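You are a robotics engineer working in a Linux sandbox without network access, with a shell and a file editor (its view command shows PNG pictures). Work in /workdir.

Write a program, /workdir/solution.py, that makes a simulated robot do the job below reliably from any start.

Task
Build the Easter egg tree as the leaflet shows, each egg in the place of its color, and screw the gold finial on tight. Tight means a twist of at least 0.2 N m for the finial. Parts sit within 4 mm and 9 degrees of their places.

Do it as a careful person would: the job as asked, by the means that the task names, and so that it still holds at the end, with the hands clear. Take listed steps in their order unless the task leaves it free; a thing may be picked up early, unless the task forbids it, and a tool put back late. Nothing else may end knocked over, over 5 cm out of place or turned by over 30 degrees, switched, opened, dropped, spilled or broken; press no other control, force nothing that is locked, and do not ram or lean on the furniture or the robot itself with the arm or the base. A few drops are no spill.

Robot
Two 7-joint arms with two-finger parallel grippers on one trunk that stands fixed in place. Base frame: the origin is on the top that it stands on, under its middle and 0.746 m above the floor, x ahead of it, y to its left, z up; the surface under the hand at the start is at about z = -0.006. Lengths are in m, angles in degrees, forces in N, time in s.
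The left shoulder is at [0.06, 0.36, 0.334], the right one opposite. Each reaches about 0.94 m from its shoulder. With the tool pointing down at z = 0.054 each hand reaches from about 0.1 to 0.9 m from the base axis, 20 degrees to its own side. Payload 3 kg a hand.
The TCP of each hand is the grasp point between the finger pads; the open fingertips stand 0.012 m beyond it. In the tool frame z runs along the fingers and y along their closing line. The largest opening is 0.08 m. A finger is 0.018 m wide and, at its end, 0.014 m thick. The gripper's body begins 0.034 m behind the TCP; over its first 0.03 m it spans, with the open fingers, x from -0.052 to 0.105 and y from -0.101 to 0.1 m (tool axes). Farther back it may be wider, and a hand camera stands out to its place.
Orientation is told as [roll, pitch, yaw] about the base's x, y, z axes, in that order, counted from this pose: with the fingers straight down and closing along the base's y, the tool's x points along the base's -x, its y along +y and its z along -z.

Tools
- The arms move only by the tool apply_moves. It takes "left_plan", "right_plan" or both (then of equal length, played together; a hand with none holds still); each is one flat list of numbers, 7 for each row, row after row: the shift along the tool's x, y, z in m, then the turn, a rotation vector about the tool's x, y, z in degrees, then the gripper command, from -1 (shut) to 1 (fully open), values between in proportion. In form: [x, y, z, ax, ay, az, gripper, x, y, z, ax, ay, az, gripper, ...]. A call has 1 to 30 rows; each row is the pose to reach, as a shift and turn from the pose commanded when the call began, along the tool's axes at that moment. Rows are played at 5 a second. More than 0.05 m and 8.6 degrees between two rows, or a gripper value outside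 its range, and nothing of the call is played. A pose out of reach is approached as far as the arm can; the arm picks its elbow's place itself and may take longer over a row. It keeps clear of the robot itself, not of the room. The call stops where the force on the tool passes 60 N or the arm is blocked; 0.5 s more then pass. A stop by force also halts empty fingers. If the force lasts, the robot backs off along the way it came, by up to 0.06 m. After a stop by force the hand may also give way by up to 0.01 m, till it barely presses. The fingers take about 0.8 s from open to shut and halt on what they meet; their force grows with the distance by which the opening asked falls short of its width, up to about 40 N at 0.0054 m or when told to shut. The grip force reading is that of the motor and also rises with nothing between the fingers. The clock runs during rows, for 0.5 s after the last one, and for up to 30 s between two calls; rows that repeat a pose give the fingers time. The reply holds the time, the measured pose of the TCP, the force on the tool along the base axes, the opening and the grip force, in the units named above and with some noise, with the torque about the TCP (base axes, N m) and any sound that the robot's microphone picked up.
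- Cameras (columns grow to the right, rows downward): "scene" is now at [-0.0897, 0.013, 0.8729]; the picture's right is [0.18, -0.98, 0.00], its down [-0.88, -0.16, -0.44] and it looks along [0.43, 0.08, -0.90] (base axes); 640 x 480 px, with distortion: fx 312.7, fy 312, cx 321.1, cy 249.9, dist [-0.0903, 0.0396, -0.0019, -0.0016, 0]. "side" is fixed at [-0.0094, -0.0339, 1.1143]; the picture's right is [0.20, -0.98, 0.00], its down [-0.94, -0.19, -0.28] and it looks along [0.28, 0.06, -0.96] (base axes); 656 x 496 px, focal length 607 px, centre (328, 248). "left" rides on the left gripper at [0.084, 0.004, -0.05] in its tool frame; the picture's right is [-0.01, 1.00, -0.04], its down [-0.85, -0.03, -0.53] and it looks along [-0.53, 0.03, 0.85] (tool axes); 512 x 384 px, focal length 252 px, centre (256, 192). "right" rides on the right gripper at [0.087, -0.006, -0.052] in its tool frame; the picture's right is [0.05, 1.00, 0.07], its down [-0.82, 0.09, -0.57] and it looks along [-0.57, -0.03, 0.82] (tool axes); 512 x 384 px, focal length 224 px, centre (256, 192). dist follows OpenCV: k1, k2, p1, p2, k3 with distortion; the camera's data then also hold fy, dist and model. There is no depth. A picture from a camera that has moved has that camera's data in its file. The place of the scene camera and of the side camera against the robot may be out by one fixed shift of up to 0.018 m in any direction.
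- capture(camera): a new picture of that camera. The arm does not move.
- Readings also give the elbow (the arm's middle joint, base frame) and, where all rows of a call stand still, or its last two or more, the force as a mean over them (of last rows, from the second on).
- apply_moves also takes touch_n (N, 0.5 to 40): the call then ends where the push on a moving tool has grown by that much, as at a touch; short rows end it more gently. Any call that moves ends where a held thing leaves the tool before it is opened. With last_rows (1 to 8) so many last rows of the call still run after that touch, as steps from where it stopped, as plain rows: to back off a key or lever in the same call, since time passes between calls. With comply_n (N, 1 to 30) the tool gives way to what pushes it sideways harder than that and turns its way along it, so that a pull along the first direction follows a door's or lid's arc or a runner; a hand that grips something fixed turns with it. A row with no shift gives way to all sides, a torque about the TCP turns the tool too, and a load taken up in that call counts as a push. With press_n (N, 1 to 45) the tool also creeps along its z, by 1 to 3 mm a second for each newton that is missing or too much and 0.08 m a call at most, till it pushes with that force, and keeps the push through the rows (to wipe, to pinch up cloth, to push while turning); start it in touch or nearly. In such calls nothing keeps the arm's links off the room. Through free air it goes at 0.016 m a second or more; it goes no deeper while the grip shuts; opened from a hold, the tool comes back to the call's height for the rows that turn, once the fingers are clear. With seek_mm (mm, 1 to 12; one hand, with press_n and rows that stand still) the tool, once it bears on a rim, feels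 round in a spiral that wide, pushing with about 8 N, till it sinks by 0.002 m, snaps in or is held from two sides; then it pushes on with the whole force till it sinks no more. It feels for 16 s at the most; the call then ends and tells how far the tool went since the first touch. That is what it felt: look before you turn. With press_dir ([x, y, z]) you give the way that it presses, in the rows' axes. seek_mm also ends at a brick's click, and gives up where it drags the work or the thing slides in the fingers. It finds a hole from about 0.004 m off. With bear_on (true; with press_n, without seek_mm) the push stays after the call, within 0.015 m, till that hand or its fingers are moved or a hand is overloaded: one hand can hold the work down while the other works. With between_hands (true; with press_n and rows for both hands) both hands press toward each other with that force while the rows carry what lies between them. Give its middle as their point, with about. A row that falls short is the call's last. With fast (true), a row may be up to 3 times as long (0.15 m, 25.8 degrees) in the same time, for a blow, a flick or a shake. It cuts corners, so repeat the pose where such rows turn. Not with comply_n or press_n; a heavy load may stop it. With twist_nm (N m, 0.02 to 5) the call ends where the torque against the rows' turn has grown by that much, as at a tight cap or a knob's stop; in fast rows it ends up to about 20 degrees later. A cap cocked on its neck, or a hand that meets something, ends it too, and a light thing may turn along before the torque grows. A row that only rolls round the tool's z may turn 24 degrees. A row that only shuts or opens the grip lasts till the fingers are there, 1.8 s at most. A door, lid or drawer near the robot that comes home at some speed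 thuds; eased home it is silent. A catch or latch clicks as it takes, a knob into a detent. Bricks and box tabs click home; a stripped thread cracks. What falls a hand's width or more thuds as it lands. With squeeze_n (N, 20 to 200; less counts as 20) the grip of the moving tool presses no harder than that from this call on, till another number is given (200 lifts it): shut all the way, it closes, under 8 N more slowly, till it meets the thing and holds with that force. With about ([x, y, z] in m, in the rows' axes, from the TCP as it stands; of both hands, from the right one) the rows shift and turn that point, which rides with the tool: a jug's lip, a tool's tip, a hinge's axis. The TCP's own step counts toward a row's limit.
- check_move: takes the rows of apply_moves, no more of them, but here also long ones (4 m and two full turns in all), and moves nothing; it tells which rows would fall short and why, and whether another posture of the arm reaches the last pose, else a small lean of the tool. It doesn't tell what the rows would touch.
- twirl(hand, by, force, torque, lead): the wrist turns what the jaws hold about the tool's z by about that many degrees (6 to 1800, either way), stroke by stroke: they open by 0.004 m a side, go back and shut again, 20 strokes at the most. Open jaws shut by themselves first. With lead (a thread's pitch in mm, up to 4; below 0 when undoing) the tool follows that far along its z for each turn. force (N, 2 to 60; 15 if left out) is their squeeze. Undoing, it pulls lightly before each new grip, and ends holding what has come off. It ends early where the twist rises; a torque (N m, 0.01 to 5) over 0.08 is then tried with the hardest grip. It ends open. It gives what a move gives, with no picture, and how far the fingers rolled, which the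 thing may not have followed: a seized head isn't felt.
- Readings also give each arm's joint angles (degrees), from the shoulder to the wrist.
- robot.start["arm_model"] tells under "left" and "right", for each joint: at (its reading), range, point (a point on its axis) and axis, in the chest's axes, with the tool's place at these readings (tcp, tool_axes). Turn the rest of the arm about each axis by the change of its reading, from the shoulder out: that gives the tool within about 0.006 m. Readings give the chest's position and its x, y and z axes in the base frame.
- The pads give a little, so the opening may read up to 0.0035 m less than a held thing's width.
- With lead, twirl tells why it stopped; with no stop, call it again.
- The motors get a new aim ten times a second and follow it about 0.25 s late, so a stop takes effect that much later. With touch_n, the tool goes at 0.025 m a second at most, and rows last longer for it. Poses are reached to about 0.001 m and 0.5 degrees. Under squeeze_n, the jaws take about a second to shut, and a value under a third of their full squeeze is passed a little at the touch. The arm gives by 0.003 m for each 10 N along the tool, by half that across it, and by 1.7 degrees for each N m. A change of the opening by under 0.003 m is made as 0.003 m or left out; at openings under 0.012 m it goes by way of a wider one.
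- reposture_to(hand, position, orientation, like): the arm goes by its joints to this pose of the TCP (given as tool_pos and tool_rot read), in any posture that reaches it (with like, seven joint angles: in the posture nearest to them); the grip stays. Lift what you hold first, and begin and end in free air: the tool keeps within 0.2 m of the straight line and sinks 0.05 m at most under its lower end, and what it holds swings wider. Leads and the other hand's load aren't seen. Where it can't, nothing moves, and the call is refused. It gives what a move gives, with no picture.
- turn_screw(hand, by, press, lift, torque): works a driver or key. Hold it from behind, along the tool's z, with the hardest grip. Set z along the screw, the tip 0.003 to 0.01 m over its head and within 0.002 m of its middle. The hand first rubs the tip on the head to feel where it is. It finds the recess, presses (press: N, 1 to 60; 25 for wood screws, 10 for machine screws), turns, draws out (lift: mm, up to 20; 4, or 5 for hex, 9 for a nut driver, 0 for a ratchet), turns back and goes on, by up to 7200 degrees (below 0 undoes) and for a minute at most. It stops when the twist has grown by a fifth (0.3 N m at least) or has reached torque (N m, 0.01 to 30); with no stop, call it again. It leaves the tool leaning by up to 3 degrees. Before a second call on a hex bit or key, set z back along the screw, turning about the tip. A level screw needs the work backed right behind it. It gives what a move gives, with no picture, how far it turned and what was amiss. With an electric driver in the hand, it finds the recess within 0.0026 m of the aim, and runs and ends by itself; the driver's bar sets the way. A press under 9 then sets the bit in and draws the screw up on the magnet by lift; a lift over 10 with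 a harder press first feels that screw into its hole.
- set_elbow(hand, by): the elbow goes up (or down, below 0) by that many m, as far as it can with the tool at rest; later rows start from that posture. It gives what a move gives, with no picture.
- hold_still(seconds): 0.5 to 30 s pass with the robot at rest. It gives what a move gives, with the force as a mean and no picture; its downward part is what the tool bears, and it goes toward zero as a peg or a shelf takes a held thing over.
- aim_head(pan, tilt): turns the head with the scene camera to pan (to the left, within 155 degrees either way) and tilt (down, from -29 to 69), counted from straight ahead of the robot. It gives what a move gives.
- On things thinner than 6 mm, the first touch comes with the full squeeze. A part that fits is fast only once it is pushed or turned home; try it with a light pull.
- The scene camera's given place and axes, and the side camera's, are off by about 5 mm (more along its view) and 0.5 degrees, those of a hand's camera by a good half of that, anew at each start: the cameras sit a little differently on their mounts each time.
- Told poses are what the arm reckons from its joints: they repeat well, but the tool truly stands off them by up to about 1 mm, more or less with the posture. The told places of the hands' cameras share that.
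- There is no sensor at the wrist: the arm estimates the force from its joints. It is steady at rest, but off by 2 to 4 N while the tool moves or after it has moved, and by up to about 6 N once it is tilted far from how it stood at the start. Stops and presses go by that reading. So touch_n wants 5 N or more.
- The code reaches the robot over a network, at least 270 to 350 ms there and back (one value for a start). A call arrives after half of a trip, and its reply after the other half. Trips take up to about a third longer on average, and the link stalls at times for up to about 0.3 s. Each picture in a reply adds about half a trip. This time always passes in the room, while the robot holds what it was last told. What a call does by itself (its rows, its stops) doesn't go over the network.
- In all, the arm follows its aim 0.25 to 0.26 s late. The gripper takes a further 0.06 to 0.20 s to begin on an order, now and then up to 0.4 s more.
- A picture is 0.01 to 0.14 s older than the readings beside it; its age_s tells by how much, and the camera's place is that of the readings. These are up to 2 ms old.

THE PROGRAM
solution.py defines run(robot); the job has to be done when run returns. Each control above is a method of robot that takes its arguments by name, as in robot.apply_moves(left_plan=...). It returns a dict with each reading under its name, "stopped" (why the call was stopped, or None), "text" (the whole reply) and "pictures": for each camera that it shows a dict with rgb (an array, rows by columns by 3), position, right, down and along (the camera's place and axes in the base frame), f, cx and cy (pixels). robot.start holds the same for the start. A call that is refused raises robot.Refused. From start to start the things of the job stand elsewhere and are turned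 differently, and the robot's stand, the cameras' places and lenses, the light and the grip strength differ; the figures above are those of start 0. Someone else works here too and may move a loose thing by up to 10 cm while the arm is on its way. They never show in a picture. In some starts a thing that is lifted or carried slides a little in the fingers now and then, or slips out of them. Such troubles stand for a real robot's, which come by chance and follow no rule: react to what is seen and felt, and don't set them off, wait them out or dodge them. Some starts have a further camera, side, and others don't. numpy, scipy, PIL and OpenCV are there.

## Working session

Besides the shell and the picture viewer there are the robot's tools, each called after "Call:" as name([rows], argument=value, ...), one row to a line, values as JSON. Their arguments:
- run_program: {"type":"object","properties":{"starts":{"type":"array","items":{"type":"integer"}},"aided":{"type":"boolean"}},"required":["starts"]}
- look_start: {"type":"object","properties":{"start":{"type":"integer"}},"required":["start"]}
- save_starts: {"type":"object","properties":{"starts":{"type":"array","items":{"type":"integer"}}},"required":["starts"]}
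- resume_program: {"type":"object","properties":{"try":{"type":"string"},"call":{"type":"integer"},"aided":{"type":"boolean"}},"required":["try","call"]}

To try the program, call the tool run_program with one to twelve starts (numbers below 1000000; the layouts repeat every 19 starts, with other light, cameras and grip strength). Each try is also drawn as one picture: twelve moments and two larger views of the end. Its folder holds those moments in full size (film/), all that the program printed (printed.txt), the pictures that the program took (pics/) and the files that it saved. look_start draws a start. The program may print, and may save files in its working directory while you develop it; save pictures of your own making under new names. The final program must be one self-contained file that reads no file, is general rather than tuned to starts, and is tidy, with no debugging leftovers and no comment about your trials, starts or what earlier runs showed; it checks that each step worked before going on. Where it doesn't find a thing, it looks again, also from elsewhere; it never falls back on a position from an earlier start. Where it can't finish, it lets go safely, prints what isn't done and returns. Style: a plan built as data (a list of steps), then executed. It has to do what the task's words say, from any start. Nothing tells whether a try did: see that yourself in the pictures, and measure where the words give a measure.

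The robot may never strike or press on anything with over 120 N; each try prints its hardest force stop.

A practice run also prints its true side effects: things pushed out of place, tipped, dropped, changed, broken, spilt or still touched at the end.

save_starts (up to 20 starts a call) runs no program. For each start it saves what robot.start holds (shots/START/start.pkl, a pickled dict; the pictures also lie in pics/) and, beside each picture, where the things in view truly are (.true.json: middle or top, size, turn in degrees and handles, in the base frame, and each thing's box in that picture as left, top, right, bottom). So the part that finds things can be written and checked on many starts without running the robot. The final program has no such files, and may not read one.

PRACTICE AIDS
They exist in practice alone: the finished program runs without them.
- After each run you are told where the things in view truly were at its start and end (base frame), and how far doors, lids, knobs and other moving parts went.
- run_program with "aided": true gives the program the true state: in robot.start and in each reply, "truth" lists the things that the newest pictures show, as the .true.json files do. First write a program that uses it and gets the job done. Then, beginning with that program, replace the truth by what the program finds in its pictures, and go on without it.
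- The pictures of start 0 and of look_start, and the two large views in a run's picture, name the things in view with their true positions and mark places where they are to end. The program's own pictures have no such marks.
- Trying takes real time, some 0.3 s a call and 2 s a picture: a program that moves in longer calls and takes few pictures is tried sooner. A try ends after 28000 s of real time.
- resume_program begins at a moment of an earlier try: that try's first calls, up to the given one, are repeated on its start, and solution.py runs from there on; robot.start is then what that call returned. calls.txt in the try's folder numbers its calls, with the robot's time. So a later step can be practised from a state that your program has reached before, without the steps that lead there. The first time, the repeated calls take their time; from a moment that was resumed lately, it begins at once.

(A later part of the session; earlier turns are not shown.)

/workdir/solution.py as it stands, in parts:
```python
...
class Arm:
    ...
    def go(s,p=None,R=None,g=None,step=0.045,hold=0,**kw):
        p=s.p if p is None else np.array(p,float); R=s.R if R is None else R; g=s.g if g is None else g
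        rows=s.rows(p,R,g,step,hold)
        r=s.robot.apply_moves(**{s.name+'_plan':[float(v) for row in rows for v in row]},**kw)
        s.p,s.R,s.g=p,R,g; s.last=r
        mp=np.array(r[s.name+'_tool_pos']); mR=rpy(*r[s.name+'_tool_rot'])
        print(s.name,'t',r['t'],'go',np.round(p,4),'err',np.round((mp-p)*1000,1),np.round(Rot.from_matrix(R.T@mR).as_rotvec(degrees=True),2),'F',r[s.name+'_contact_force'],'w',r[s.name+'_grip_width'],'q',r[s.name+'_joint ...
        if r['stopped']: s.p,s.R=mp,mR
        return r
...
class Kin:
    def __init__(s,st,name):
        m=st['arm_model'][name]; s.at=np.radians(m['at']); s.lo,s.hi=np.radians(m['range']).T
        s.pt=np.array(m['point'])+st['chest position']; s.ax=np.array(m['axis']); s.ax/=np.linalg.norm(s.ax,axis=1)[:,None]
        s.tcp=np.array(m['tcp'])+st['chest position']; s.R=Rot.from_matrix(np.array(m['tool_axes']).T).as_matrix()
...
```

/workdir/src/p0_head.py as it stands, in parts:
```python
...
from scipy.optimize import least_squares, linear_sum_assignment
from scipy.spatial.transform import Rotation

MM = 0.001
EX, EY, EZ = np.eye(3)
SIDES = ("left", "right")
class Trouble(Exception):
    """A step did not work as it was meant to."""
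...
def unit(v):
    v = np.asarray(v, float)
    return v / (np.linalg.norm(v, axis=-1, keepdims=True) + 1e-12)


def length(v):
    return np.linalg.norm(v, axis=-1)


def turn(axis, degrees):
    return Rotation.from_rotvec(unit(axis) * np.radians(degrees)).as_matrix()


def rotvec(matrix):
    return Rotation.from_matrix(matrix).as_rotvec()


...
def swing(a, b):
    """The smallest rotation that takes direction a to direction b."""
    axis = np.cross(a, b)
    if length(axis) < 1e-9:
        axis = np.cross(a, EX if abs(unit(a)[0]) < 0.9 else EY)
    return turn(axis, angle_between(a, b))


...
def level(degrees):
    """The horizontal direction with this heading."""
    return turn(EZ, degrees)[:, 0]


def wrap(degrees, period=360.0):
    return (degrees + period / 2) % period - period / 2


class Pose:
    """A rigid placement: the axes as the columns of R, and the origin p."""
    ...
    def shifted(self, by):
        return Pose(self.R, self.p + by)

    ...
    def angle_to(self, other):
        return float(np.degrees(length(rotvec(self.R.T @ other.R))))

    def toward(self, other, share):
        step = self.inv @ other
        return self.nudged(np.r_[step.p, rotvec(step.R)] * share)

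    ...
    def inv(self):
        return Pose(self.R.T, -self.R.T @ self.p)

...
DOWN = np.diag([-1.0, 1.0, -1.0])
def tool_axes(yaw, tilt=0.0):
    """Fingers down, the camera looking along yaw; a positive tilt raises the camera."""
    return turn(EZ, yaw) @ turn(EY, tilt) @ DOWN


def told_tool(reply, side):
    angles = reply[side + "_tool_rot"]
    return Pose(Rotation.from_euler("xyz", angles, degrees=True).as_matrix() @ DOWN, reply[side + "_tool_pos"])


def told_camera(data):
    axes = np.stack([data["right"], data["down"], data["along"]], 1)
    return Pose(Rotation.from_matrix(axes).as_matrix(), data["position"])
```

View /workdir/view/a.png

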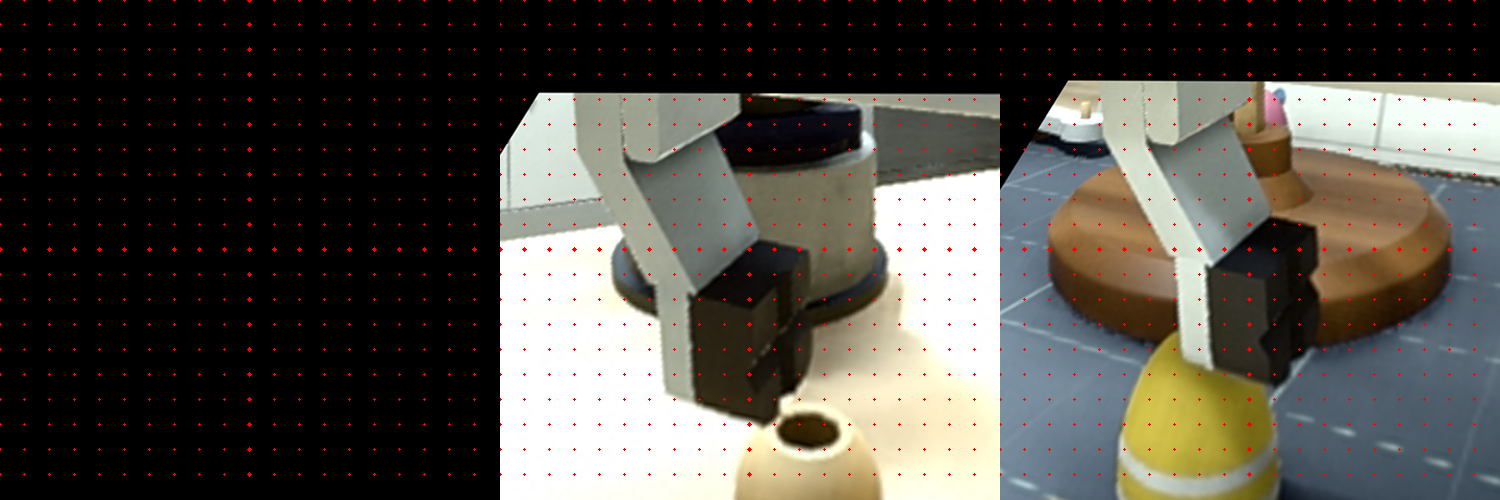

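```bash
cd /workdir; cat > src/p1_arm.py <<'EOF'
# ---------------------------------------------------------------- obstacles

def chain(a, b, radius, spacing=None):
    """Balls (x, y, z, radius) strung from a to b."""
    a, b = np.asarray(a, float), np.asarray(b, float)
    count = int(np.ceil(length(b - a) / (spacing or radius))) + 1
    return np.c_[np.linspace(a, b, count), np.full(count, radius)]


def placed(pose, balls):
    return np.c_[pose(balls[:, :3]), balls[:, 3]]


class Box:
    def __init__(self, low, high, pose=None):
        low, high = np.minimum(low, high), np.maximum(low, high)
        self.pose = (pose or Pose()) @ Pose(p=(low + high) / 2)
        self.half = (high - low) / 2

    def distance(self, points):
        over = np.abs(self.pose.local(points)) - self.half
        return length(np.maximum(over, 0)) + np.minimum(over.max(-1), 0)

    def corners(self):
        return self.pose(np.array(list(itertools.product((-1, 1), repeat=3))) * self.half)


NO_BALLS = np.zeros((0, 4))


class Obstacles:
    def __init__(self, boxes=(), balls=()):
        self.boxes = list(boxes)
        self.balls = np.vstack([NO_BALLS, *balls])

    def __add__(self, other):
        return Obstacles(self.boxes + other.boxes, [self.balls, other.balls])

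    def near(self, points, reach):
        flat = points.reshape(-1, 3)
        span = reach + self.balls[:, 3:]
        return self.balls[((self.balls[:, :3] > flat.min(0) - span) & (self.balls[:, :3] < flat.max(0) + span)).all(1)]

    def box_gap(self, points):
        return np.min([box.distance(points) for box in self.boxes] + [np.ones(points.shape[:-1])], axis=0)

    def gap(self, points, reach=0.15):
        """Distance of each point from the nearest obstacle."""
        gap, balls = self.box_gap(points), self.near(points, reach)
        if len(balls):
            flat, centres = points.reshape(-1, 3), balls[:, :3]
            square = (flat ** 2).sum(1)[:, None] + (centres ** 2).sum(1) - 2 * flat @ centres.T
            gap = np.minimum(gap, (np.sqrt(np.maximum(square, 0)) - balls[:, 3]).min(1).reshape(gap.shape))
        return gap


# ---------------------------------------------------------------- the robot's shape

def about(axis, angles):
    """Rotations about the y (1) or z (2) axis, one for each angle."""
    i, j = (2, 0) if axis == 1 else (0, 1)
    R = np.zeros((len(angles), 3, 3))
    R[:, axis, axis] = 1
    R[:, i, i] = R[:, j, j] = np.cos(angles)
    R[:, j, i] = np.sin(angles)
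    R[:, i, j] = -R[:, j, i]
    return R


class Linkage:
    """One arm's kinematics and bulk. The left arm is the right one's mirror image."""

    CAPSULES = (  # link, one end, other end, radius; in the axes of the link
        (0, (0, -0.075, 0), (0, 0.075, 0), 0.058),
        (1, (0, 0, 0.05), (0, 0, 0.27), 0.062),
        (2, (0, -0.056, 0), (0, 0.056, 0), 0.058),
        (2, (-0.05, -0.03, 0.04), (-0.0825, 0, 0.17), 0.06),
        (3, (0, 0.04, -0.2), (0, 0.085, -0.12), 0.042),
        (3, (0, 0.088, -0.09), (0, 0.085, -0.04), 0.046),
        (3, (0, 0, 0), (0, 0.08, 0), 0.053),
        (4, (-0.088, 0, -0.038), (-0.088, 0, 0.07), 0.048),
    )
    WRIST_BALLS = 7

    def __init__(self, start, side):
        model = start["arm_model"][side]
        points = np.array(model["point"])
        self.mirror = np.diag([1.0, 1.0 if side == "right" else -1.0, 1.0])
        self.low, self.high = np.radians(model["range"]).T
        self.shoulder = points[0] + start["chest position"]
        self.upper = length(points[2] - points[1])
        self.crank = length(points[3] - points[2])
        self.fore = np.sqrt(length(points[4] - points[3]) ** 2 - self.crank ** 2)
        reach = np.array(model["tcp"]) - points[4]
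        along = abs(reach @ unit(model["axis"][6]))
        self.wrist_to_tool = np.array([-np.sqrt(reach @ reach - along ** 2), 0, along])
        self.bulk = [(link, chain(a, b, radius, 0.045)) for link, a, b, radius in self.CAPSULES]
        self.radii = np.concatenate([balls[:, 3] for _, balls in self.bulk])
        foot = self.shoulder * [1, 1, 0]
        self.column = np.vstack([chain(foot, self.shoulder, 0.062, 0.03), chain(foot, foot + 0.06 * EZ, 0.076, 0.03),
                                 chain(foot + [-0.04, 0, 0.03], foot + [-0.08, 0, 0.03], 0.095)])

    def links(self, q):
        """Axes and origins of the links and the tool, for the right arm and from its shoulder."""
        q = np.atleast_2d(q)
        zero = np.zeros((len(q), 3))
        first = about(2, q[:, 0])
        upper = first @ about(1, q[:, 1]) @ about(2, q[:, 2])
        elbow = upper @ [self.crank, 0, self.upper]
        lower = upper @ about(1, q[:, 3])
        wrist = elbow + lower @ [-self.crank, 0, self.fore]
        fore = lower @ about(2, q[:, 4])
        last = fore @ about(1, q[:, 5])
        return [(first, zero), (upper, zero), (lower, elbow), (fore, wrist), (last, wrist),
                (last @ about(2, q[:, 6]), wrist + last @ self.wrist_to_tool)]

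    def tools(self, q):
        R, p = self.links(q)[-1]
        return self.mirror @ R @ self.mirror, p @ self.mirror + self.shoulder

    def tool(self, q):
        R, p = self.tools(q)
        return Pose(R[0], p[0])

    def centres(self, q):
        links = self.links(q)
        found = [links[k][1][:, None] + balls[:, :3] @ links[k][0].transpose(0, 2, 1) for k, balls in self.bulk]
        return np.concatenate(found, 1) @ self.mirror + self.shoulder

    def slack(self, q):
        """Degrees left to the nearest joint limit."""
        return np.degrees(np.minimum(q - self.low, self.high - q).min(-1))

    def solutions(self, pose):
        """All postures that reach a pose, sampled along the last joint."""
        q7 = np.tile(np.arange(self.low[6], self.high[6], np.radians(0.75)), 2)
        last = self.mirror @ pose.R @ self.mirror @ about(2, -q7)
        wrist = (pose.p - self.shoulder) @ self.mirror - last @ self.wrist_to_tool
        a, b = np.hypot(self.upper, self.crank), np.hypot(self.fore, self.crank)
        with np.errstate(invalid="ignore", divide="ignore"):
            q4 = np.arccos(((wrist ** 2).sum(1) - a * a - b * b) / (2 * a * b))
            q4 += np.arctan2(self.crank, self.upper) + np.arctan2(self.crank, self.fore)
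            u = -(about(1, -q4) @ [self.crank, 0, self.upper] + [-self.crank, 0, self.fore])
            v = -np.einsum("nji,nj->ni", last, wrist)
            spread = np.arccos(u[:, 2] / np.hypot(v[:, 0], v[:, 2])) * np.repeat([1, -1], len(q7) // 2)
        q6 = wrap(np.arctan2(-v[:, 0], v[:, 2]) + spread, 2 * np.pi)
        q5 = np.arctan2(0, u[:, 0]) - np.arctan2(v[:, 1], v[:, 0] * np.cos(q6) + v[:, 2] * np.sin(q6))
        upper = last @ about(1, -q6) @ about(2, -q5) @ about(1, -q4)
        found = []
        for sign in (1, -1):
            q1 = np.arctan2(sign * upper[:, 1, 2], sign * upper[:, 0, 2])
            q2 = sign * np.arccos(np.clip(upper[:, 2, 2], -1, 1))
            q3 = np.arctan2(sign * upper[:, 2, 1], -sign * upper[:, 2, 0])
            found.append(np.stack([q1, q2, q3, q4, wrap(q5, 2 * np.pi), q6, q7], 1))
        q = np.vstack(found)
        q = q[np.isfinite(q).all(1)]
        return q[self.slack(q) > 1.5]

    def follow(self, q, pose):
        """The postures that least joint motion leads to from each q, and whether they get there."""
        R, p = self.mirror @ pose.R @ self.mirror, (pose.p - self.shoulder) @ self.mirror
        for _ in range(4):
            first, upper, lower, fore, last, tool = self.links(q)
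            error = np.c_[p - tool[1], 0.5 * np.cross(tool[0], R[None], axis=1).sum(2)]
            axes = np.stack([first[0][..., 2], first[0][..., 1], upper[0][..., 2], lower[0][..., 1],
                             fore[0][..., 2], fore[0][..., 1], last[0][..., 2]], 1)
            pivots = np.stack([first[1]] * 3 + [lower[1], fore[1], fore[1], tool[1]], 1)
            JT = np.concatenate([np.cross(axes, tool[1][:, None] - pivots), axes], 2)
            q = q + (JT @ np.linalg.solve(JT.transpose(0, 2, 1) @ JT + 1e-5 * np.eye(6), error[..., None]))[..., 0]
        return q, np.abs(error).max(1) < 1e-3


class Hand:
    """The gripper with its camera, as boxes in the tool's axes."""

    def __init__(self, camera, side):
        root, cube = np.array([0.022, 0, -0.088]), camera([0, 0, -0.014])
        grip_side = 1 if side == "right" else -1
        self.body = [
            Box((-0.022, -0.103, -0.1), (0.022, 0.103, -0.034)),
            Box((-0.053, -0.019, -0.082), (-0.02, 0.019, -0.044)),
            Box((-0.034, -0.034, -0.11), (0.034, 0.034, -0.08)),
            Box((-0.026, 0, -0.15), (0.026, 0.1 * grip_side, -0.1)),
            Box((-0.016, -0.016, -0.03), (0.016, 0.016, 0.001), camera),
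            Box((-0.007, -0.007, 0), (0.007, 0.007, length(cube - root)), Pose(swing(EZ, cube - root), root)),
        ]

    @staticmethod
    def fingers(opening):
        shapes = ((0.009, 0, 0.0145, -0.007, 0.012), (0.009, 0.003, 0.02, -0.017, -0.007),
                  (0.0105, 0.009, 0.028, -0.034, -0.017))
        return [Box((-wide, sign * (opening / 2 + inner), back), (wide, sign * (opening / 2 + outer), front))
                for wide, inner, outer, back, front in shapes for sign in (-1, 1)]

    @staticmethod
    def gap(boxes, R, p, obstacles, reach):
        """Clearance of these boxes at each of the tool's poses."""
        corners = np.vstack([box.corners() for box in boxes])
        gap = obstacles.box_gap(p[:, None] + corners @ R.transpose(0, 2, 1)).min(1)
        balls = obstacles.near(p, reach)
        offsets = balls[:, :3] - p[:, None]
        pose, ball = np.nonzero(length(offsets) - balls[:, 3] < reach)
        if len(pose):
            local = np.einsum("nj,nji->ni", offsets[pose, ball], R[pose])
            np.minimum.at(gap, pose, np.min([box.distance(local) for box in boxes], axis=0) - balls[ball, 3])
        return gap

    def body_gap(self, R, p, obstacles):
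        return self.gap(self.body, R, p, obstacles, 0.21)

    def finger_gap(self, R, p, obstacles, opening):
        return self.gap(self.fingers(opening), R, p, obstacles, 0.12)

    def balls(self):
        return np.vstack([chain((0, -0.08, -0.065), (0, 0.08, -0.065), 0.045), chain((0, -0.04, -0.01), (0, 0.04, -0.01), 0.03),
                          chain((-0.035, 0, -0.062), self.body[4].pose.p, 0.028)])


def stacked(poses):
    return np.array([pose.R for pose in poses]), np.array([pose.p for pose in poses])


def densify(poses, step=0.02, degrees=8.0):
    dense = [poses[0]]
    for a, b in zip(poses, poses[1:]):
        count = max(1, int(np.ceil(max(length(b.p - a.p) / step, a.angle_to(b) / degrees))))
        dense += [a.toward(b, k / count) for k in range(1, count + 1)]
    return dense


# ---------------------------------------------------------------- one arm in motion

FULL_OPENING = 0.08
TRUNK = np.vstack([chain((0, 0, -0.01), (0, 0, 0.03), 0.054, 0.01), chain((-0.01, 0, 0.05), (-0.01, 0, 0.3), 0.05, 0.02),
                   chain((-0.02, 0, 0.3), (-0.12, 0, 0.9), 0.06, 0.04)])


class Arm:
    """Plans one arm's ways clear of the room, and plays them."""

    def __init__(self, robot, side):
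        self.robot, self.side = robot, side
        self.linkage = Linkage(robot.start, side)
        self.told_mount = told_tool(robot.start, side).inv @ told_camera(robot.start["pictures"][side])
        self.mount = self.told_mount
        self.hand = Hand(self.mount, side)
        self.other = None
        self.surroundings = Obstacles
        self.held = None
        self.load = NO_BALLS
        self.read(robot.start)
        self.aim = self.tool
        self.grip = self.width

    # -- readings

    def read(self, reply):
        self.reply = reply
        self.tool = told_tool(reply, self.side)
        self.q = np.radians(reply[self.side + "_joint angles"])
        self.width = reply[self.side + "_grip_width"]
        self.force = np.array(reply[self.side + "_contact_force"])

    def bulk(self):
        centres = self.linkage.centres(self.q)[0]
        return np.vstack([np.c_[centres, self.linkage.radii], self.linkage.column,
                          placed(self.tool, np.vstack([self.hand.balls(), self.load]))])

    # -- planning

    def robot_obstacles(self):
        return Obstacles(balls=[TRUNK, self.other.bulk() + [0, 0, 0, 0.015]])

    def arm_gap(self, q, obstacles):
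        centres, radii, last = self.linkage.centres(q), self.linkage.radii, -Linkage.WRIST_BALLS
        gap = ((obstacles + self.robot_obstacles()).gap(centres) - radii).min(1)
        own = Obstacles(balls=[self.linkage.column]).gap(centres[:, last:]) - radii[last:]
        return np.minimum(gap, own.min(1) + 0.015)

    def body_gap(self, R, p, obstacles):
        return self.hand.body_gap(R, p, obstacles + self.robot_obstacles() + Obstacles(balls=[self.linkage.column]))

    def awkwardness(self, q):
        degrees = np.degrees(q)
        cramped = np.maximum(0, 1 - self.linkage.slack(q) / 12) + np.maximum(0, degrees[:, 5] - 125) / 8
        twisted = (degrees[:, 2] / 90) ** 2 + (degrees[:, 4] / 140) ** 2 + ((degrees[:, 0] - 25) / 150) ** 2
        return 2 * cramped + twisted + 0.1 * np.abs(q - self.q).max(1)

    def postures(self, pose, count=8):
        """A varied handful of the least awkward postures for a pose."""
        q = self.linkage.solutions(pose)
        q = q[np.argsort(self.awkwardness(q))]
        chosen = []
        while len(q) and len(chosen) < count:
            chosen.append(q[0])
            q = q[np.abs(q - q[0]).max(1) > np.radians(20)]
        return np.array(chosen).reshape(-1, 7)

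    def posture_for(self, poses, obstacles):
        """(cost, posture at the first pose) from which the arm can go through all poses, or None."""
        first = self.postures(poses[0])
        if not len(first):
            return None
        q, fine, trail = first, np.ones(len(first), bool), [first]
        for pose in densify(poses, 0.05, 15)[1:]:
            q, arrived = self.linkage.follow(q, pose)
            fine &= arrived & (self.linkage.slack(q) > 1.5)
            trail.append(q)
        if not fine.any():
            return None
        trail = np.array(trail)[:, fine]
        gap = self.arm_gap(trail.reshape(-1, 7), obstacles).reshape(len(trail), -1).min(0)
        cost = self.awkwardness(trail.reshape(-1, 7)).reshape(len(trail), -1).max(0) + np.maximum(0, 0.05 - gap) * 40
        cost[gap < 0.012] = np.inf
        best = np.argmin(cost)
        return (cost[best], trail[0, best]) if np.isfinite(cost[best]) else None

    def gaps(self, q, obstacles):
        """Clearance of the arm, and of the hand with its load, in each posture."""
        R, p = self.linkage.tools(q)
        hand = np.minimum(self.body_gap(R, p, obstacles), self.hand.finger_gap(R, p, obstacles, self.width))
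        if len(self.load):
            centres = p[:, None] + self.load[:, :3] @ R.transpose(0, 2, 1)
            everything = obstacles + self.robot_obstacles() + Obstacles(balls=[self.linkage.column])
            hand = np.minimum(hand, (everything.gap(centres, 0.06) - self.load[:, 3]).min(1))
        return np.c_[self.arm_gap(q, obstacles), hand]

    def stopovers(self, goal, wide):
        """Postures above and between the present one and the goal."""
        random, found = np.random.default_rng(wide), []
        for share in (0, 0.25, 0.5, 0.75, 1):
            q = self.q + share * (goal - self.q)
            pose = self.linkage.tool(q)
            shifts = [(0, 0, 0.06), (0, 0, 0.13), (0, 0, 0.22), (-0.06, 0, 0.06), (0.06, 0, 0.1), (0, 0, 0.33 - pose.p[2])]
            shifts += list(random.uniform((-0.15, -0.25, 0), (0.15, 0.25, 0.25), (6 * wide, 3)))
            for shift in shifts:
                options = self.linkage.solutions(pose.shifted(shift))
                if len(options):
                    found.append(options[np.argmin(length(options - q))])
            for swung in (5, 25, 45)[:3 * wide]:
                found.append(np.r_[np.radians([swung, -25, 0, 143, 0, 62]), q[6]])
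        return found

    def route(self, goal, obstacles):
        """Postures to pass through, by straight moves of the joints, to get to the goal."""
        wanted = np.array([0.03, 0.022])
        ends = np.array([self.q, goal])
        at_ends = np.minimum(self.gaps(ends, obstacles) - 2 * MM, wanted)

        def clear(q):
            away = np.abs(q[:, None] - ends).max(2)
            needed = np.minimum(wanted, (at_ends + 0.03 * away[..., None]).min(1))
            return (self.gaps(q, obstacles) >= needed).all(1)

        def passable(a, b):
            q = np.linspace(a, b, int(np.abs(b - a) @ [28, 28, 24, 24, 10, 12, 7]) + 3)
            return clear(q[2::5]).all() and clear(q).all()

        if passable(*ends):
            return [goal]
        for wide in range(3):
            extra = np.array(self.stopovers(goal, wide)).reshape(-1, 7)
            nodes = np.vstack([ends, extra[clear(extra)]]) if len(extra) else ends
            places = self.linkage.tools(nodes)[1]
            cost = np.abs(nodes[:, None] - nodes).max(2) + 3 * length(places[:, None] - places) + 0.3
            proven = set()
            for _ in range(60 + 60 * wide):
                path = shortest_path(cost)
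                if path is None:
                    break
                for edge in zip(path, path[1:]):
                    if edge not in proven and not passable(nodes[edge[0]], nodes[edge[1]]):
                        cost[edge] = cost[edge[::-1]] = np.inf
                        break
                    proven.add(edge)
                else:
                    return list(nodes[path[1:]])
        raise Trouble(f"no clear way for the {self.side} arm")

    # -- moving

    def travel(self, goal):
        """Goes to a posture through free air."""
        obstacles = self.surroundings()
        for q in self.route(goal, obstacles):
            self.sweep_to(q)

    def sweep_to(self, goal, depth=0):
        """One straight move of the joints, split where the tool would stray far from its own straight line."""
        places = self.linkage.tools(np.linspace(self.q, goal, 15))[1]
        strays = length(places - np.linspace(places[0], places[-1], 15)).max() > 0.13
        if (strays or places[:, 2].min() < places[[0, -1], 2].min() - 0.03) and depth < 3:
            for part in ((self.q + goal) / 2, goal):
                self.sweep_to(part, depth + 1)
            return
        pose = self.linkage.tool(goal)
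        angles = Rotation.from_matrix(pose.R @ DOWN).as_euler("xyz", degrees=True)
        try:
            self.read(self.robot.reposture_to(hand=self.side, position=pose.p.tolist(), orientation=angles.tolist(),
                                              like=np.degrees(goal).tolist()))
        except self.robot.Refused as refusal:
            raise Trouble(f"the {self.side} arm would not go: {refusal}") from None
        self.arrive(pose)

    def arrive(self, pose):
        if self.reply["stopped"] or length(self.tool.p - pose.p) > 4 * MM or self.tool.angle_to(pose) > 2:
            self.aim = self.tool
            raise Trouble(f"the {self.side} arm did not arrive: {self.reply['stopped'] or 'it fell short'}")
        self.aim = pose

    def play(self, poses, **options):
        """Plays one row for each pose; tells whether the call was stopped."""
        command = float(np.clip(2 * self.grip / FULL_OPENING - 1, -1, 1))
        for k in range(0, len(poses), 30):
            steps = [self.aim.inv @ pose for pose in poses[k:k + 30]]
            rows = np.concatenate([[*step.p, *np.degrees(rotvec(step.R)), command] for step in steps])
            try:
                self.read(self.robot.apply_moves(**{self.side + "_plan": rows.tolist()}, **options))
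            except self.robot.Refused as refusal:
                raise Trouble(f"the {self.side} arm would not move: {refusal}") from None
            if self.reply["stopped"]:
                self.aim = self.tool
                return True
            self.aim = poses[k:k + 30][-1]
        return False

    def move(self, *poses, step=0.03):
        """Straight moves of the tool through free air."""
        self.play(densify([self.aim, *poses], step)[1:])
        self.arrive(poses[-1])

    def feel(self, *poses, touch=6.0, step=0.004):
        """A slow move that ends at a touch; tells whether it did."""
        return self.play(densify([self.aim, *poses], step, 3)[1:], touch_n=touch)

    def open_to(self, width):
        self.grip = width
        self.play([self.aim])

    def shut(self, squeeze):
        self.grip = 0.0
        self.play([self.aim], squeeze_n=squeeze)

    def can_follow(self, poses):
        """Asks the robot whether the tool can go through these poses from where it is."""
        steps = [self.aim.inv @ pose for pose in poses]
        rows = np.concatenate([[*step.p, *np.degrees(rotvec(step.R)), 2 * self.width / FULL_OPENING - 1] for step in steps])
        rows[6::7] = np.clip(rows[6::7], -1, 1)
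        return "fall short" not in self.robot.check_move(**{self.side + "_plan": rows.tolist()})["text"]


def shortest_path(cost):
    """The cheapest way from node 0 to node 1, or None."""
    _, before = dijkstra(np.where(np.isfinite(cost), cost, 0), indices=0, return_predecessors=True)
    if before[1] < 0:
        return None
    path = [1]
    while path[0] != 0:
        path.insert(0, int(before[path[0]]))
    return path


EOF
sed -i 's/^from scipy.spatial.transform/from scipy.sparse.csgraph import dijkstra\nfrom scipy.spatial.transform/' src/p0_head.py
cat > dev/exp1.py <<'EOF'
import pickle,time
S=1.04
F=Pose(turn(EZ,2.2),[0.3998,0.0806,0.002])
def room(truth,skip=None):
    leaf=F@Pose(turn(EY,30),[0.151,-0.005,-0.004])
    boxes=[Box((-1,-1,-1),(1,1.5,-0.008),F),Box((-0.203,-0.408,-1),(0.128,0.408,0),F),Box((0.37,-1,0),(1,2,1),F),Box((-1,-1,0),(1,-0.62,1),F),Box((0.14,-1,0.65),(1,2,0.72),F),Box((0.27,-1,0.55),(1,2,0.72),F),Box((0,-0.21,0),(0.01,0.21,0.302),leaf)]
    balls=[placed(F,chain((0,0,0),(0,0,0.2),0.008)),placed(leaf,chain((0,-.21,0),(0,-.21,.3),0.004,0.015)),placed(leaf,chain((0,.21,0),(0,.21,.3),0.004,0.015)),placed(leaf,chain((0,-.21,.3),(0,.21,.3),0.004,0.015))]
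    for t in truth:
        c=np.array(t['centre'])
        if skip is not None and length(c-skip)<0.02: continue
        if 'branch' in t['name']:
            d=level(t['yaw'])*(t['size'][0]/2-0.015); balls.append(chain(c-d,c+d,0.015))
        else: balls.append(chain(c-0.006*EZ,c+0.006*EZ,0.016))
    return Obstacles(boxes,balls)
class Spy:
    def __init__(s,r): s.r=r; s.start=r.start; s.Refused=r.Refused; s.truth=r.start.get('truth'); s.n=0
    def __getattr__(s,name):
        def f(**k):
            r=getattr(s.r,name)(**k); s.n+=1
            if r.get('truth'): s.truth=r['truth']
            side=k.get('hand') or ('left' if 'left_plan' in k else 'right')
            if 't' in r: print(s.n,r['t'],name[:7],side[0],r[side+'_tool_pos'],r[side+'_tool_rot'],'F',r[side+'_contact_force'],'T',r[side+'_wrist_torque'],'w',r[side+'_grip_width'],[l for l in r['text'].split('\n') if not l.startswith(('left_','right_','chest','head','t:','left joints','right joints','stops so'))] or '')
            return r
        return f
def goto(A,*poses):
    r=A.posture_for(list(poses),A.surroundings())
    if r is None: raise Trouble('no posture')
    A.travel(r[1])
def setup(robot):
    robot=Spy(robot); L,R=Arm(robot,'left'),Arm(robot,'right'); L.other,R.other=R,L
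    for A in (L,R): A.surroundings=lambda A=A: room(robot.truth,A.held and A.tool(A.held[0]))
    return robot,L,R
def near(robot,p): 
    t=min(robot.truth,key=lambda t:length(np.array(t['centre'])-p)); print('  TRUTH',t['name'],t['centre'],t['yaw'],t['tilt']); return t
def park(A): A.travel(np.radians([0 if A.side=='left' else 8,-30,0,150,0,60,0]))
def run(robot):
    robot,L,R=setup(robot)
    park(R)
    top=F([0,0,0.2065])
    for name,k in (('longest branch',0),('long branch',1),('short branch',2),('shortest branch',3)):
        t=[t for t in robot.truth if t['name']==name][0]; r=[0.075,0.07,0.05,0.036][k]; tilt=[-10,-10,-20,-20][k]
        for rep in range(2):
            t=[t for t in robot.truth if t['name']==name][0]
            B=Pose(turn(EZ,t['yaw']),np.array(t['centre'])-0.005*EZ)
            G=Pose(tool_axes(180,tilt),[r,0,0.002])
            g=B@G; goto(L,g.shifted(0.06*EZ),g); L.open_to(0.034); robot.capture(camera='side')
        L.move(g.shifted(0.02*EZ)); L.feel(g); L.shut(40); robot.capture(camera='left'); L.move(g.shifted(0.06*EZ)); L.held=(G.inv.p,)
        L.load=placed(G.inv,chain((-t['size'][0]/2,0,0),(t['size'][0]/2,0,0),0.012))
        g=Pose(turn(EZ,2.2+(90,180)[k%2]),top+0.0052*EZ)@G; depth=0.2065-0.046-k*0.0385
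        goto(L,g.shifted(0.03*EZ),g); L.move(g.shifted(0.003*EZ),step=0.01); robot.capture(camera='left'); near(robot,top)
        L.feel(g.shifted(-(depth+0.006)*EZ),touch=8); robot.capture(camera='left'); near(robot,L.tool(G.inv.p))
        L.open_to(0.04); L.held=None; L.load=NO_BALLS; near(robot,L.tool(G.inv.p)); L.move(L.aim.shifted(0.04*EZ-0.01*L.aim.z),g.shifted(0.06*EZ))
        park(L)
        p=[[0.472,-0.049,0.016],[0.144,-0.044,0.008],[0.17,0.17,0.008],[0.218,0.259,0.016]][k]
        for rep in range(2):
            p=np.array(near(robot,p)['centre']); g=Pose(tool_axes([0,150,100,120][k]),p+0.002*EZ)
            goto(R,g.shifted(0.06*EZ),g); R.open_to(0.05); robot.capture(camera='right')
        R.move(g.shifted(0.02*EZ)); R.feel(g); R.shut(30); robot.capture(camera='right'); R.move(g.shifted(0.06*EZ)); R.held=([0,0,0],)
        g=Pose(tool_axes(70),top+0.016*EZ); goto(R,g.shifted(0.03*EZ),g); R.move(g.shifted(0.003*EZ),step=0.01); robot.capture(camera='right')
        R.feel(g.shifted(-0.044*EZ)); R.open_to(0.05); R.held=None; robot.capture(camera='right'); R.move(g.shifted(0.04*EZ)); near(robot,F([0,0,0.07+k*0.0385]))
        park(R)
    print(robot.truth)
EOF
cat src/p0_head.py src/p1_arm.py dev/exp1.py > solution.py
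cat > /tmp/t.py <<'EOF'
exec(open('/workdir/solution.py').read())
import json
st=pickle.load(open('/workdir/shots/0/start.pkl','rb'))
LOG=pickle.load(open('/workdir/runs/005_start0/log.pkl','rb'))
for side in SIDES:
    K=Linkage(st,side); print(K.upper,K.crank,K.fore,K.wrist_to_tool,len(K.radii),[len(b) for _,b in K.bulk])
    for l in LOG[::9]:
        r=l[3]; q=np.radians(r[side+'_joint angles']); T=told_tool(r,side); P=K.tool(q); t0=time.time(); Q=K.solutions(P); t1=time.time()
        R,p=K.tools(Q); print(side,((P.p-T.p)*1000).round(1),round(P.angle_to(T),2),len(Q),np.abs(p-P.p).max()<1e-9,np.abs(R-P.R).max()<1e-9,np.degrees(np.abs(Q-q).max(1).min()).round(1),round(t1-t0,4))
EOF
python3 /tmp/t.py
```

```text
0.316058886918245 0.08252423886349998 0.3839650244488422 [-0.08806784  0.          0.20701842] 34 [5, 6, 4, 5, 4, 3, 3, 4]
left [-0.2  0.1 -0.6] 0.11 260 True True 0.6 0.001
left [ 0.4  0.3 -0.5] 0.08 259 True True 1.5 0.0008
left [ 0.3  0.4 -0.4] 0.04 301 True True 0.7 0.0009
left [-0.   0.2 -0.1] 0.08 255 True True 1.3 0.0008
left [-0.   0.2 -0.1] 0.08 255 True True 1.3 0.0008
left [ 0.4 -0.1  0.5] 0.1 279 True True 0.5 0.0008
0.31600533223349253 0.08250993879527481 0.38402580642451617 [-0.08795209  0.          0.20701311] 34 [5, 6, 4, 5, 4, 3, 3, 4]
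right [-0.1  0.8 -0.7] 0.14 298 True True 0.7 0.0008
right [ 0.2 -0.3 -0.8] 0.08 298 True True 0.4 0.0008
right [-0.1  0.7 -0.1] 0.09 355 True True 1.2 0.0008
right [-0.   0.4 -0.4] 0.04 256 True True 1.3 0.0007
right [-0.   0.4 -0.4] 0.04 256 True True 1.3 0.0008
right [-0.   0.4 -0.3] 0.06 299 True True 0.5 0.0008
```

Call:
run_program(starts=[0], aided=true)

```text
start 0: the program crashed; ended at 158 s after 98 calls; force stops 0; side effects: et branch2 is still touched; picture: runs/006_start0/film.png
truly, at the start (base frame, m): longest branch middle [0.361, 0.333, 0.024], turned 86.0 degrees; spacer bead middle [0.472, -0.049, 0.016], turned -168.0 degrees; pink peg egg middle [0.499, 0.13, 0.024], turned 79.0 degrees; blue peg egg middle [0.437, -0.224, 0.024], turned -119.0 degrees; long branch middle [0.488, 0.333, 0.024], turned 80.0 degrees; spacer bead middle [0.218, 0.259, 0.016], turned -115.0 degrees; yellow peg egg middle [0.269, 0.018, 0.024], turned 102.0 degrees; green peg egg middle [0.446, -0.298, 0.024], turned 145.0 degrees; short branch middle [0.275, 0.324, 0.024], turned 80.0 degrees; spacer bead middle [0.17, 0.17, 0.008], turned 75.0 degrees; blue peg egg middle [0.36, -0.131, 0.024], turned -44.0 degrees; pink peg egg middle [0.572, -0.314, 0.009], turned 101.0 degrees; shortest branch middle [0.421, 0.334, 0.024], turned 102.0 degrees; spacer bead middle [0.144, -0.044, 0.008], turned 6.0 degrees; green peg egg middle [0.522, -0.203, 0.024], turned -56.0 degrees; yellow peg egg middle [0.348, -0.3, 0.024], turned -141.0 degrees
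truly, at the end (base frame, m): longest branch middle [0.4, 0.081, 0.06], turned 92.0 degrees; pink peg egg middle [0.499, 0.13, 0.024], turned 79.0 degrees; blue peg egg middle [0.437, -0.224, 0.024], turned -119.0 degrees; long branch middle [0.4, 0.08, 0.098], turned -178.0 degrees; spacer bead middle [0.218, 0.259, 0.016], turned -115.0 degrees; yellow peg egg middle [0.269, 0.018, 0.024], turned 102.0 degrees; green peg egg middle [0.446, -0.298, 0.024], turned 145.0 degrees; short branch middle [0.275, 0.324, 0.077], turned 80.0 degrees; spacer bead middle [0.17, 0.17, 0.008], turned 75.0 degrees; blue peg egg middle [0.36, -0.131, 0.024], turned -44.0 degrees; pink peg egg middle [0.572, -0.314, 0.009], turned 101.0 degrees; shortest branch middle [0.421, 0.334, 0.024], turned 102.0 degrees; spacer bead middle [0.4, 0.081, 0.112], turned -74.0 degrees; green peg egg middle [0.522, -0.203, 0.024], turned -56.0 degrees; yellow peg egg middle [0.348, -0.3, 0.024], turned -141.0 degrees; finial middle [0.228, -0.053, 0.017], turned 53.0 degrees
pply_m r [0.3999, 0.0804, 0.1801] [0.2, -0.1, 69.9] F [2.4, -0.4, 1.2] T [0.05, 0.25, 0.13] w 0.0503 
84 138.5 apply_m r [0.3996, 0.0806, 0.2645] [0.0, 0.1, 69.9] F [0.4, -0.5, -1.8] T [0.04, 0.21, 0.16] w 0.0503 
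  TRUTH spacer bead [0.4, 0.081, 0.112] -74.0 0
85 140.8 repostu r [0.4313, -0.3077, 0.3213] [-0.1, 0.1, 7.8] F [0.2, -1.1, -0.9] T [0.08, 0.22, 0.1] w 0.0503 
86 143.7 repostu l [0.519, 0.4559, 0.2086] [34.2, 0.0, -44.5] F [-3.1, 0.9, 1.8] T [-0.17, -0.03, -0.12] w 0.0403 
87 146.4 repostu l [0.2832, 0.3733, 0.0811] [0.0, -19.8, -99.8] F [-2.1, -1.6, 1.5] T [0.29, -0.28, 0.06] w 0.0403 
88 147.7 apply_m l [0.2834, 0.3734, 0.0811] [0.1, -20.2, -99.8] F [-2.0, -2.4, 1.8] T [0.35, -0.25, 0.04] w 0.034 
90 149.3 repostu l [0.2834, 0.3734, 0.0811] [0.1, -20.2, -99.8] F [-2.0, -2.3, 1.8] T [0.35, -0.25, 0.04] w 0.034 
91 150.3 apply_m l [0.2834, 0.3734, 0.0811] [0.1, -20.2, -99.8] F [-2.0, -2.4, 1.8] T [0.36, -0.24, 0.04] w 0.034 
93 152.1 apply_m l [0.2834, 0.3728, 0.0408] [0.1, -20.3, -99.8] F [-2.5, 1.2, 1.4] T [-0.16, -0.24, 0.12] w 0.034 
94 154.0 apply_m l [0.2835, 0.3733, 0.0272] [0.2, -20.2, -99.8] F [-1.4, 0.3, 2.8] T [0.24, -0.19, 0.03] w 0.034 ["stopped in row 5 (left hand): the force on the tool changed by as much as was asked; the commanded pose now lies on the row's line, as far along as the tool got"]
95 155.5 apply_m l [0.2835, 0.3733, 0.0272] [0.1, -20.2, -99.8] F [-1.7, -0.2, 1.4] T [0.25, -0.15, 0.01] w 0.017 
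97 157.2 apply_m l [0.2839, 0.3732, 0.0813] [0.0, -19.7, -100.2] F [-2.5, -0.5, -0.8] T [-0.01, -0.23, -0.03] w 0.017 
Traceback (most recent call last):
  File "solution.py", line 643, in run
    goto(L,g.shifted(0.03*EZ),g); L.move(g.shifted(0.003*EZ),step=0.01); robot.capture(camera='left'); near(robot,top)
    ~~~~^^^^^^^^^^^^^^^^^^^^^^^^
  File "solution.py", line 621, in goto
    A.travel(r[1])
    ~~~~~~~~^^^^^^
  File "solution.py", line 517, in travel
    self.sweep_to(q)
    ~~~~~~~~~~~~~^^^
  File "solution.py", line 525, in sweep_to
    self.sweep_to(part, depth + 1)
    ~~~~~~~~~~~~~^^^^^^^^^^^^^^^^^
  File "solution.py", line 533, in sweep_to
    raise Trouble(f"the {self.side} arm would not go: {refusal}") from None
<run_path>.Trouble: the left arm would not go: it found no way there; nothing moved
```

```bash
cd /workdir; head -92 runs/006_start0/printed.txt | sed 's/the force on the tool changed.*/TOUCH/; s/ T \[[^]]*\]//' | cut -c1-150 | awk 'NR<=48 || /TRUTH|TOUCH/'
```

```text
1 1.9 repostu r [0.4318, -0.308, 0.3215] [0.0, -0.2, 7.9] F [-0.3, -0.2, -1.5] w 0.0799 
2 6.1 repostu l [0.3662, 0.4084, 0.0807] [0.0, -10.0, -94.0] F [-1.3, -0.2, -0.8] w 0.0799 
3 7.5 apply_m l [0.3663, 0.4083, 0.0806] [0.0, -10.0, -94.0] F [-1.3, -0.2, -0.8] w 0.034 
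5 9.4 repostu l [0.3663, 0.4083, 0.0806] [0.0, -10.0, -94.0] F [-1.3, -0.2, -0.8] w 0.034 
6 10.4 apply_m l [0.3663, 0.4083, 0.0806] [0.0, -10.0, -94.0] F [-1.3, -0.2, -0.8] w 0.034 
8 12.2 apply_m l [0.3664, 0.4078, 0.0412] [0.0, -10.1, -94.0] F [-2.2, 0.1, 0.6] w 0.034 
9 14.1 apply_m l [0.3663, 0.4081, 0.0212] [0.0, -10.0, -93.9] F [-0.9, -0.2, 1.6] w 0.034 
10 15.5 apply_m l [0.3662, 0.408, 0.0211] [0.0, -10.0, -94.0] F [-1.0, -0.1, 1.7] w 0.017 
12 17.3 apply_m l [0.366, 0.4078, 0.0814] [0.0, -10.0, -93.9] F [-2.0, 1.4, -1.0] w 0.017 
13 19.3 repostu l [0.4006, 0.3447, 0.2473] [0.0, -11.3, -92.7] F [-0.6, -0.3, -0.7] w 0.017 
14 21.2 repostu l [0.397, 0.1557, 0.2455] [0.1, -10.0, -88.0] F [-2.7, -0.5, 0.3] w 0.017 
15 22.7 apply_m l [0.397, 0.1556, 0.2186] [0.1, -9.9, -88.1] F [-1.1, -0.8, 0.7] w 0.017 
  TRUTH longest branch [0.399, 0.081, 0.221] 92.0 0
17 30.1 apply_m l [0.3968, 0.1558, 0.1] [0.1, -9.9, -88.0] F [-1.6, -2.2, 2.6] w 0.017 
18 33.8 apply_m l [0.3973, 0.1554, 0.0535] [0.1, -10.5, -88.1] F [-2.1, -2.3, 0.1] w 0.017 ["stopped in row 13 (left hand): TOUCH
  TRUTH longest branch [0.399, 0.081, 0.063] 92.0 5
20 35.8 apply_m l [0.3974, 0.1554, 0.0535] [0.1, -10.0, -87.6] F [-1.2, -0.3, 1.1] w 0.0403 
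  TRUTH longest branch [0.4, 0.08, 0.06] 92.0 1
21 38.2 apply_m l [0.3964, 0.1544, 0.2763] [0.1, -9.5, -87.6] F [-2.5, -1.3, 2.1] w 0.0403 
22 40.9 repostu l [0.4356, 0.3608, 0.3211] [-0.3, 0.0, 0.1] F [-2.0, -1.2, 1.3] w 0.0403 
  TRUTH spacer bead [0.472, -0.049, 0.016] -168.0 0
23 43.4 repostu r [0.4715, -0.0487, 0.0782] [-0.2, 0.0, -0.1] F [0.3, -0.6, -0.1] w 0.0799 
24 44.9 apply_m r [0.4715, -0.0491, 0.0782] [-0.1, 0.0, -0.1] F [0.1, -0.6, -0.3] w 0.05 
  TRUTH spacer bead [0.472, -0.049, 0.016] -168.0 0
26 46.4 repostu r [0.4715, -0.0491, 0.0782] [-0.1, 0.0, -0.1] F [0.1, -0.6, -0.1] w 0.05 
27 47.5 apply_m r [0.4715, -0.0491, 0.0782] [-0.1, 0.0, -0.1] F [0.2, -0.7, -0.2] w 0.05 
29 49.2 apply_m r [0.4717, -0.0489, 0.0377] [-0.1, 0.0, -0.1] F [-0.9, -0.3, 0.1] w 0.05 
30 51.3 apply_m r [0.4717, -0.0488, 0.0176] [-0.1, 0.0, -0.1] F [-0.5, -1.0, 0.6] w 0.05 
31 53.2 apply_m r [0.4717, -0.0488, 0.0176] [-0.1, 0.0, -0.1] F [-0.4, -1.2, 0.7] w 0.0292 
33 54.9 apply_m r [0.4721, -0.0489, 0.0781] [-0.1, 0.0, -0.1] F [0.5, -1.0, -2.1] w 0.0292 
34 56.8 repostu r [0.5078, 0.0233, 0.2619] [-0.1, -0.1, 34.9] F [0.6, -0.6, -1.3] w 0.0292 
35 58.4 repostu r [0.3998, 0.0811, 0.2542] [0.2, 0.2, 69.9] F [0.7, -1.3, -0.1] w 0.0292 
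36 59.9 apply_m r [0.3995, 0.0802, 0.227] [0.1, 0.2, 69.8] F [-0.2, -1.5, 0.4] w 0.0292 
38 63.6 apply_m r [0.3995, 0.0807, 0.1807] [0.1, 0.1, 69.8] F [-0.1, 1.0, -0.1] w 0.0292 
39 65.1 apply_m r [0.3994, 0.0806, 0.1808] [0.1, 0.2, 69.8] F [-0.1, 1.0, 0.1] w 0.0503 ['heard: thud']
41 67.1 apply_m r [0.3999, 0.0801, 0.2643] [0.2, 0.2, 69.8] F [0.3, -0.3, -0.4] w 0.0503 
  TRUTH spacer bead [0.4, 0.081, 0.074] -98.0 0
42 69.4 repostu r [0.4317, -0.308, 0.3212] [-0.1, 0.1, 7.9] F [-0.7, 0.0, -0.6] w 0.0503 
43 73.4 repostu l [0.5005, 0.4017, 0.0808] [0.2, -10.0, -100.2] F [-2.1, -0.7, 2.2] w 0.0403 
44 74.9 apply_m l [0.5004, 0.4016, 0.0809] [0.2, -10.0, -100.1] F [-2.2, -0.7, 2.2] w 0.034 
46 76.5 repostu l [0.5004, 0.4016, 0.0809] [0.2, -10.0, -100.1] F [-2.2, -0.7, 2.2] w 0.034 
47 77.6 apply_m l [0.5004, 0.4016, 0.0809] [0.2, -10.0, -100.1] F [-2.2, -0.7, 2.3] w 0.034 
49 79.3 apply_m l [0.4997, 0.4021, 0.0406] [0.2, -10.0, -100.2] F [-1.4, -1.4, -0.7] w 0.034 
50 81.2 apply_m l [0.5003, 0.4021, 0.0207] [0.2, -10.0, -100.1] F [-1.5, -1.3, 1.5] w 0.034 
51 82.7 apply_m l [0.5002, 0.4021, 0.0208] [0.2, -10.0, -100.1] F [-1.3, -1.4, 1.5] w 0.017 
53 84.6 apply_m l [0.4995, 0.4021, 0.0808] [-0.1, -10.1, -100.0] F [-2.9, -1.3, 0.5] w 0.017 
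54 89.0 repostu l [0.3367, 0.128, 0.2725] [0.4, -3.7, -24.6] F [-2.7, 0.3, 0.4] w 0.017 
55 91.1 repostu l [0.3298, 0.0776, 0.2454] [0.1, -10.0, 2.0] F [-0.3, -0.7, 1.5] w 0.017 
  TRUTH long branch [0.399, 0.08, 0.222] -178.0 0
59 101.7 apply_m l [0.3301, 0.0777, 0.0918] [0.1, -10.3, 2.3] F [-2.6, -0.2, 1.7] w 0.017 ["stopped in row 3 (left hand): TOUCH
  TRUTH long branch [0.399, 0.08, 0.098] -178.0 3
  TRUTH long branch [0.4, 0.08, 0.098] -178.0 0
  TRUTH spacer bead [0.144, -0.044, 0.008] 6.0 0
  TRUTH spacer bead [0.144, -0.044, 0.008] 6.0 0
  TRUTH spacer bead [0.4, 0.081, 0.112] -74.0 0
94 154.0 apply_m l [0.2835, 0.3733, 0.0272] [0.2, -20.2, -99.8] F [-1.4, 0.3, 2.8] w 0.034 ["stopped in row 5 (left hand): TOUCH
```

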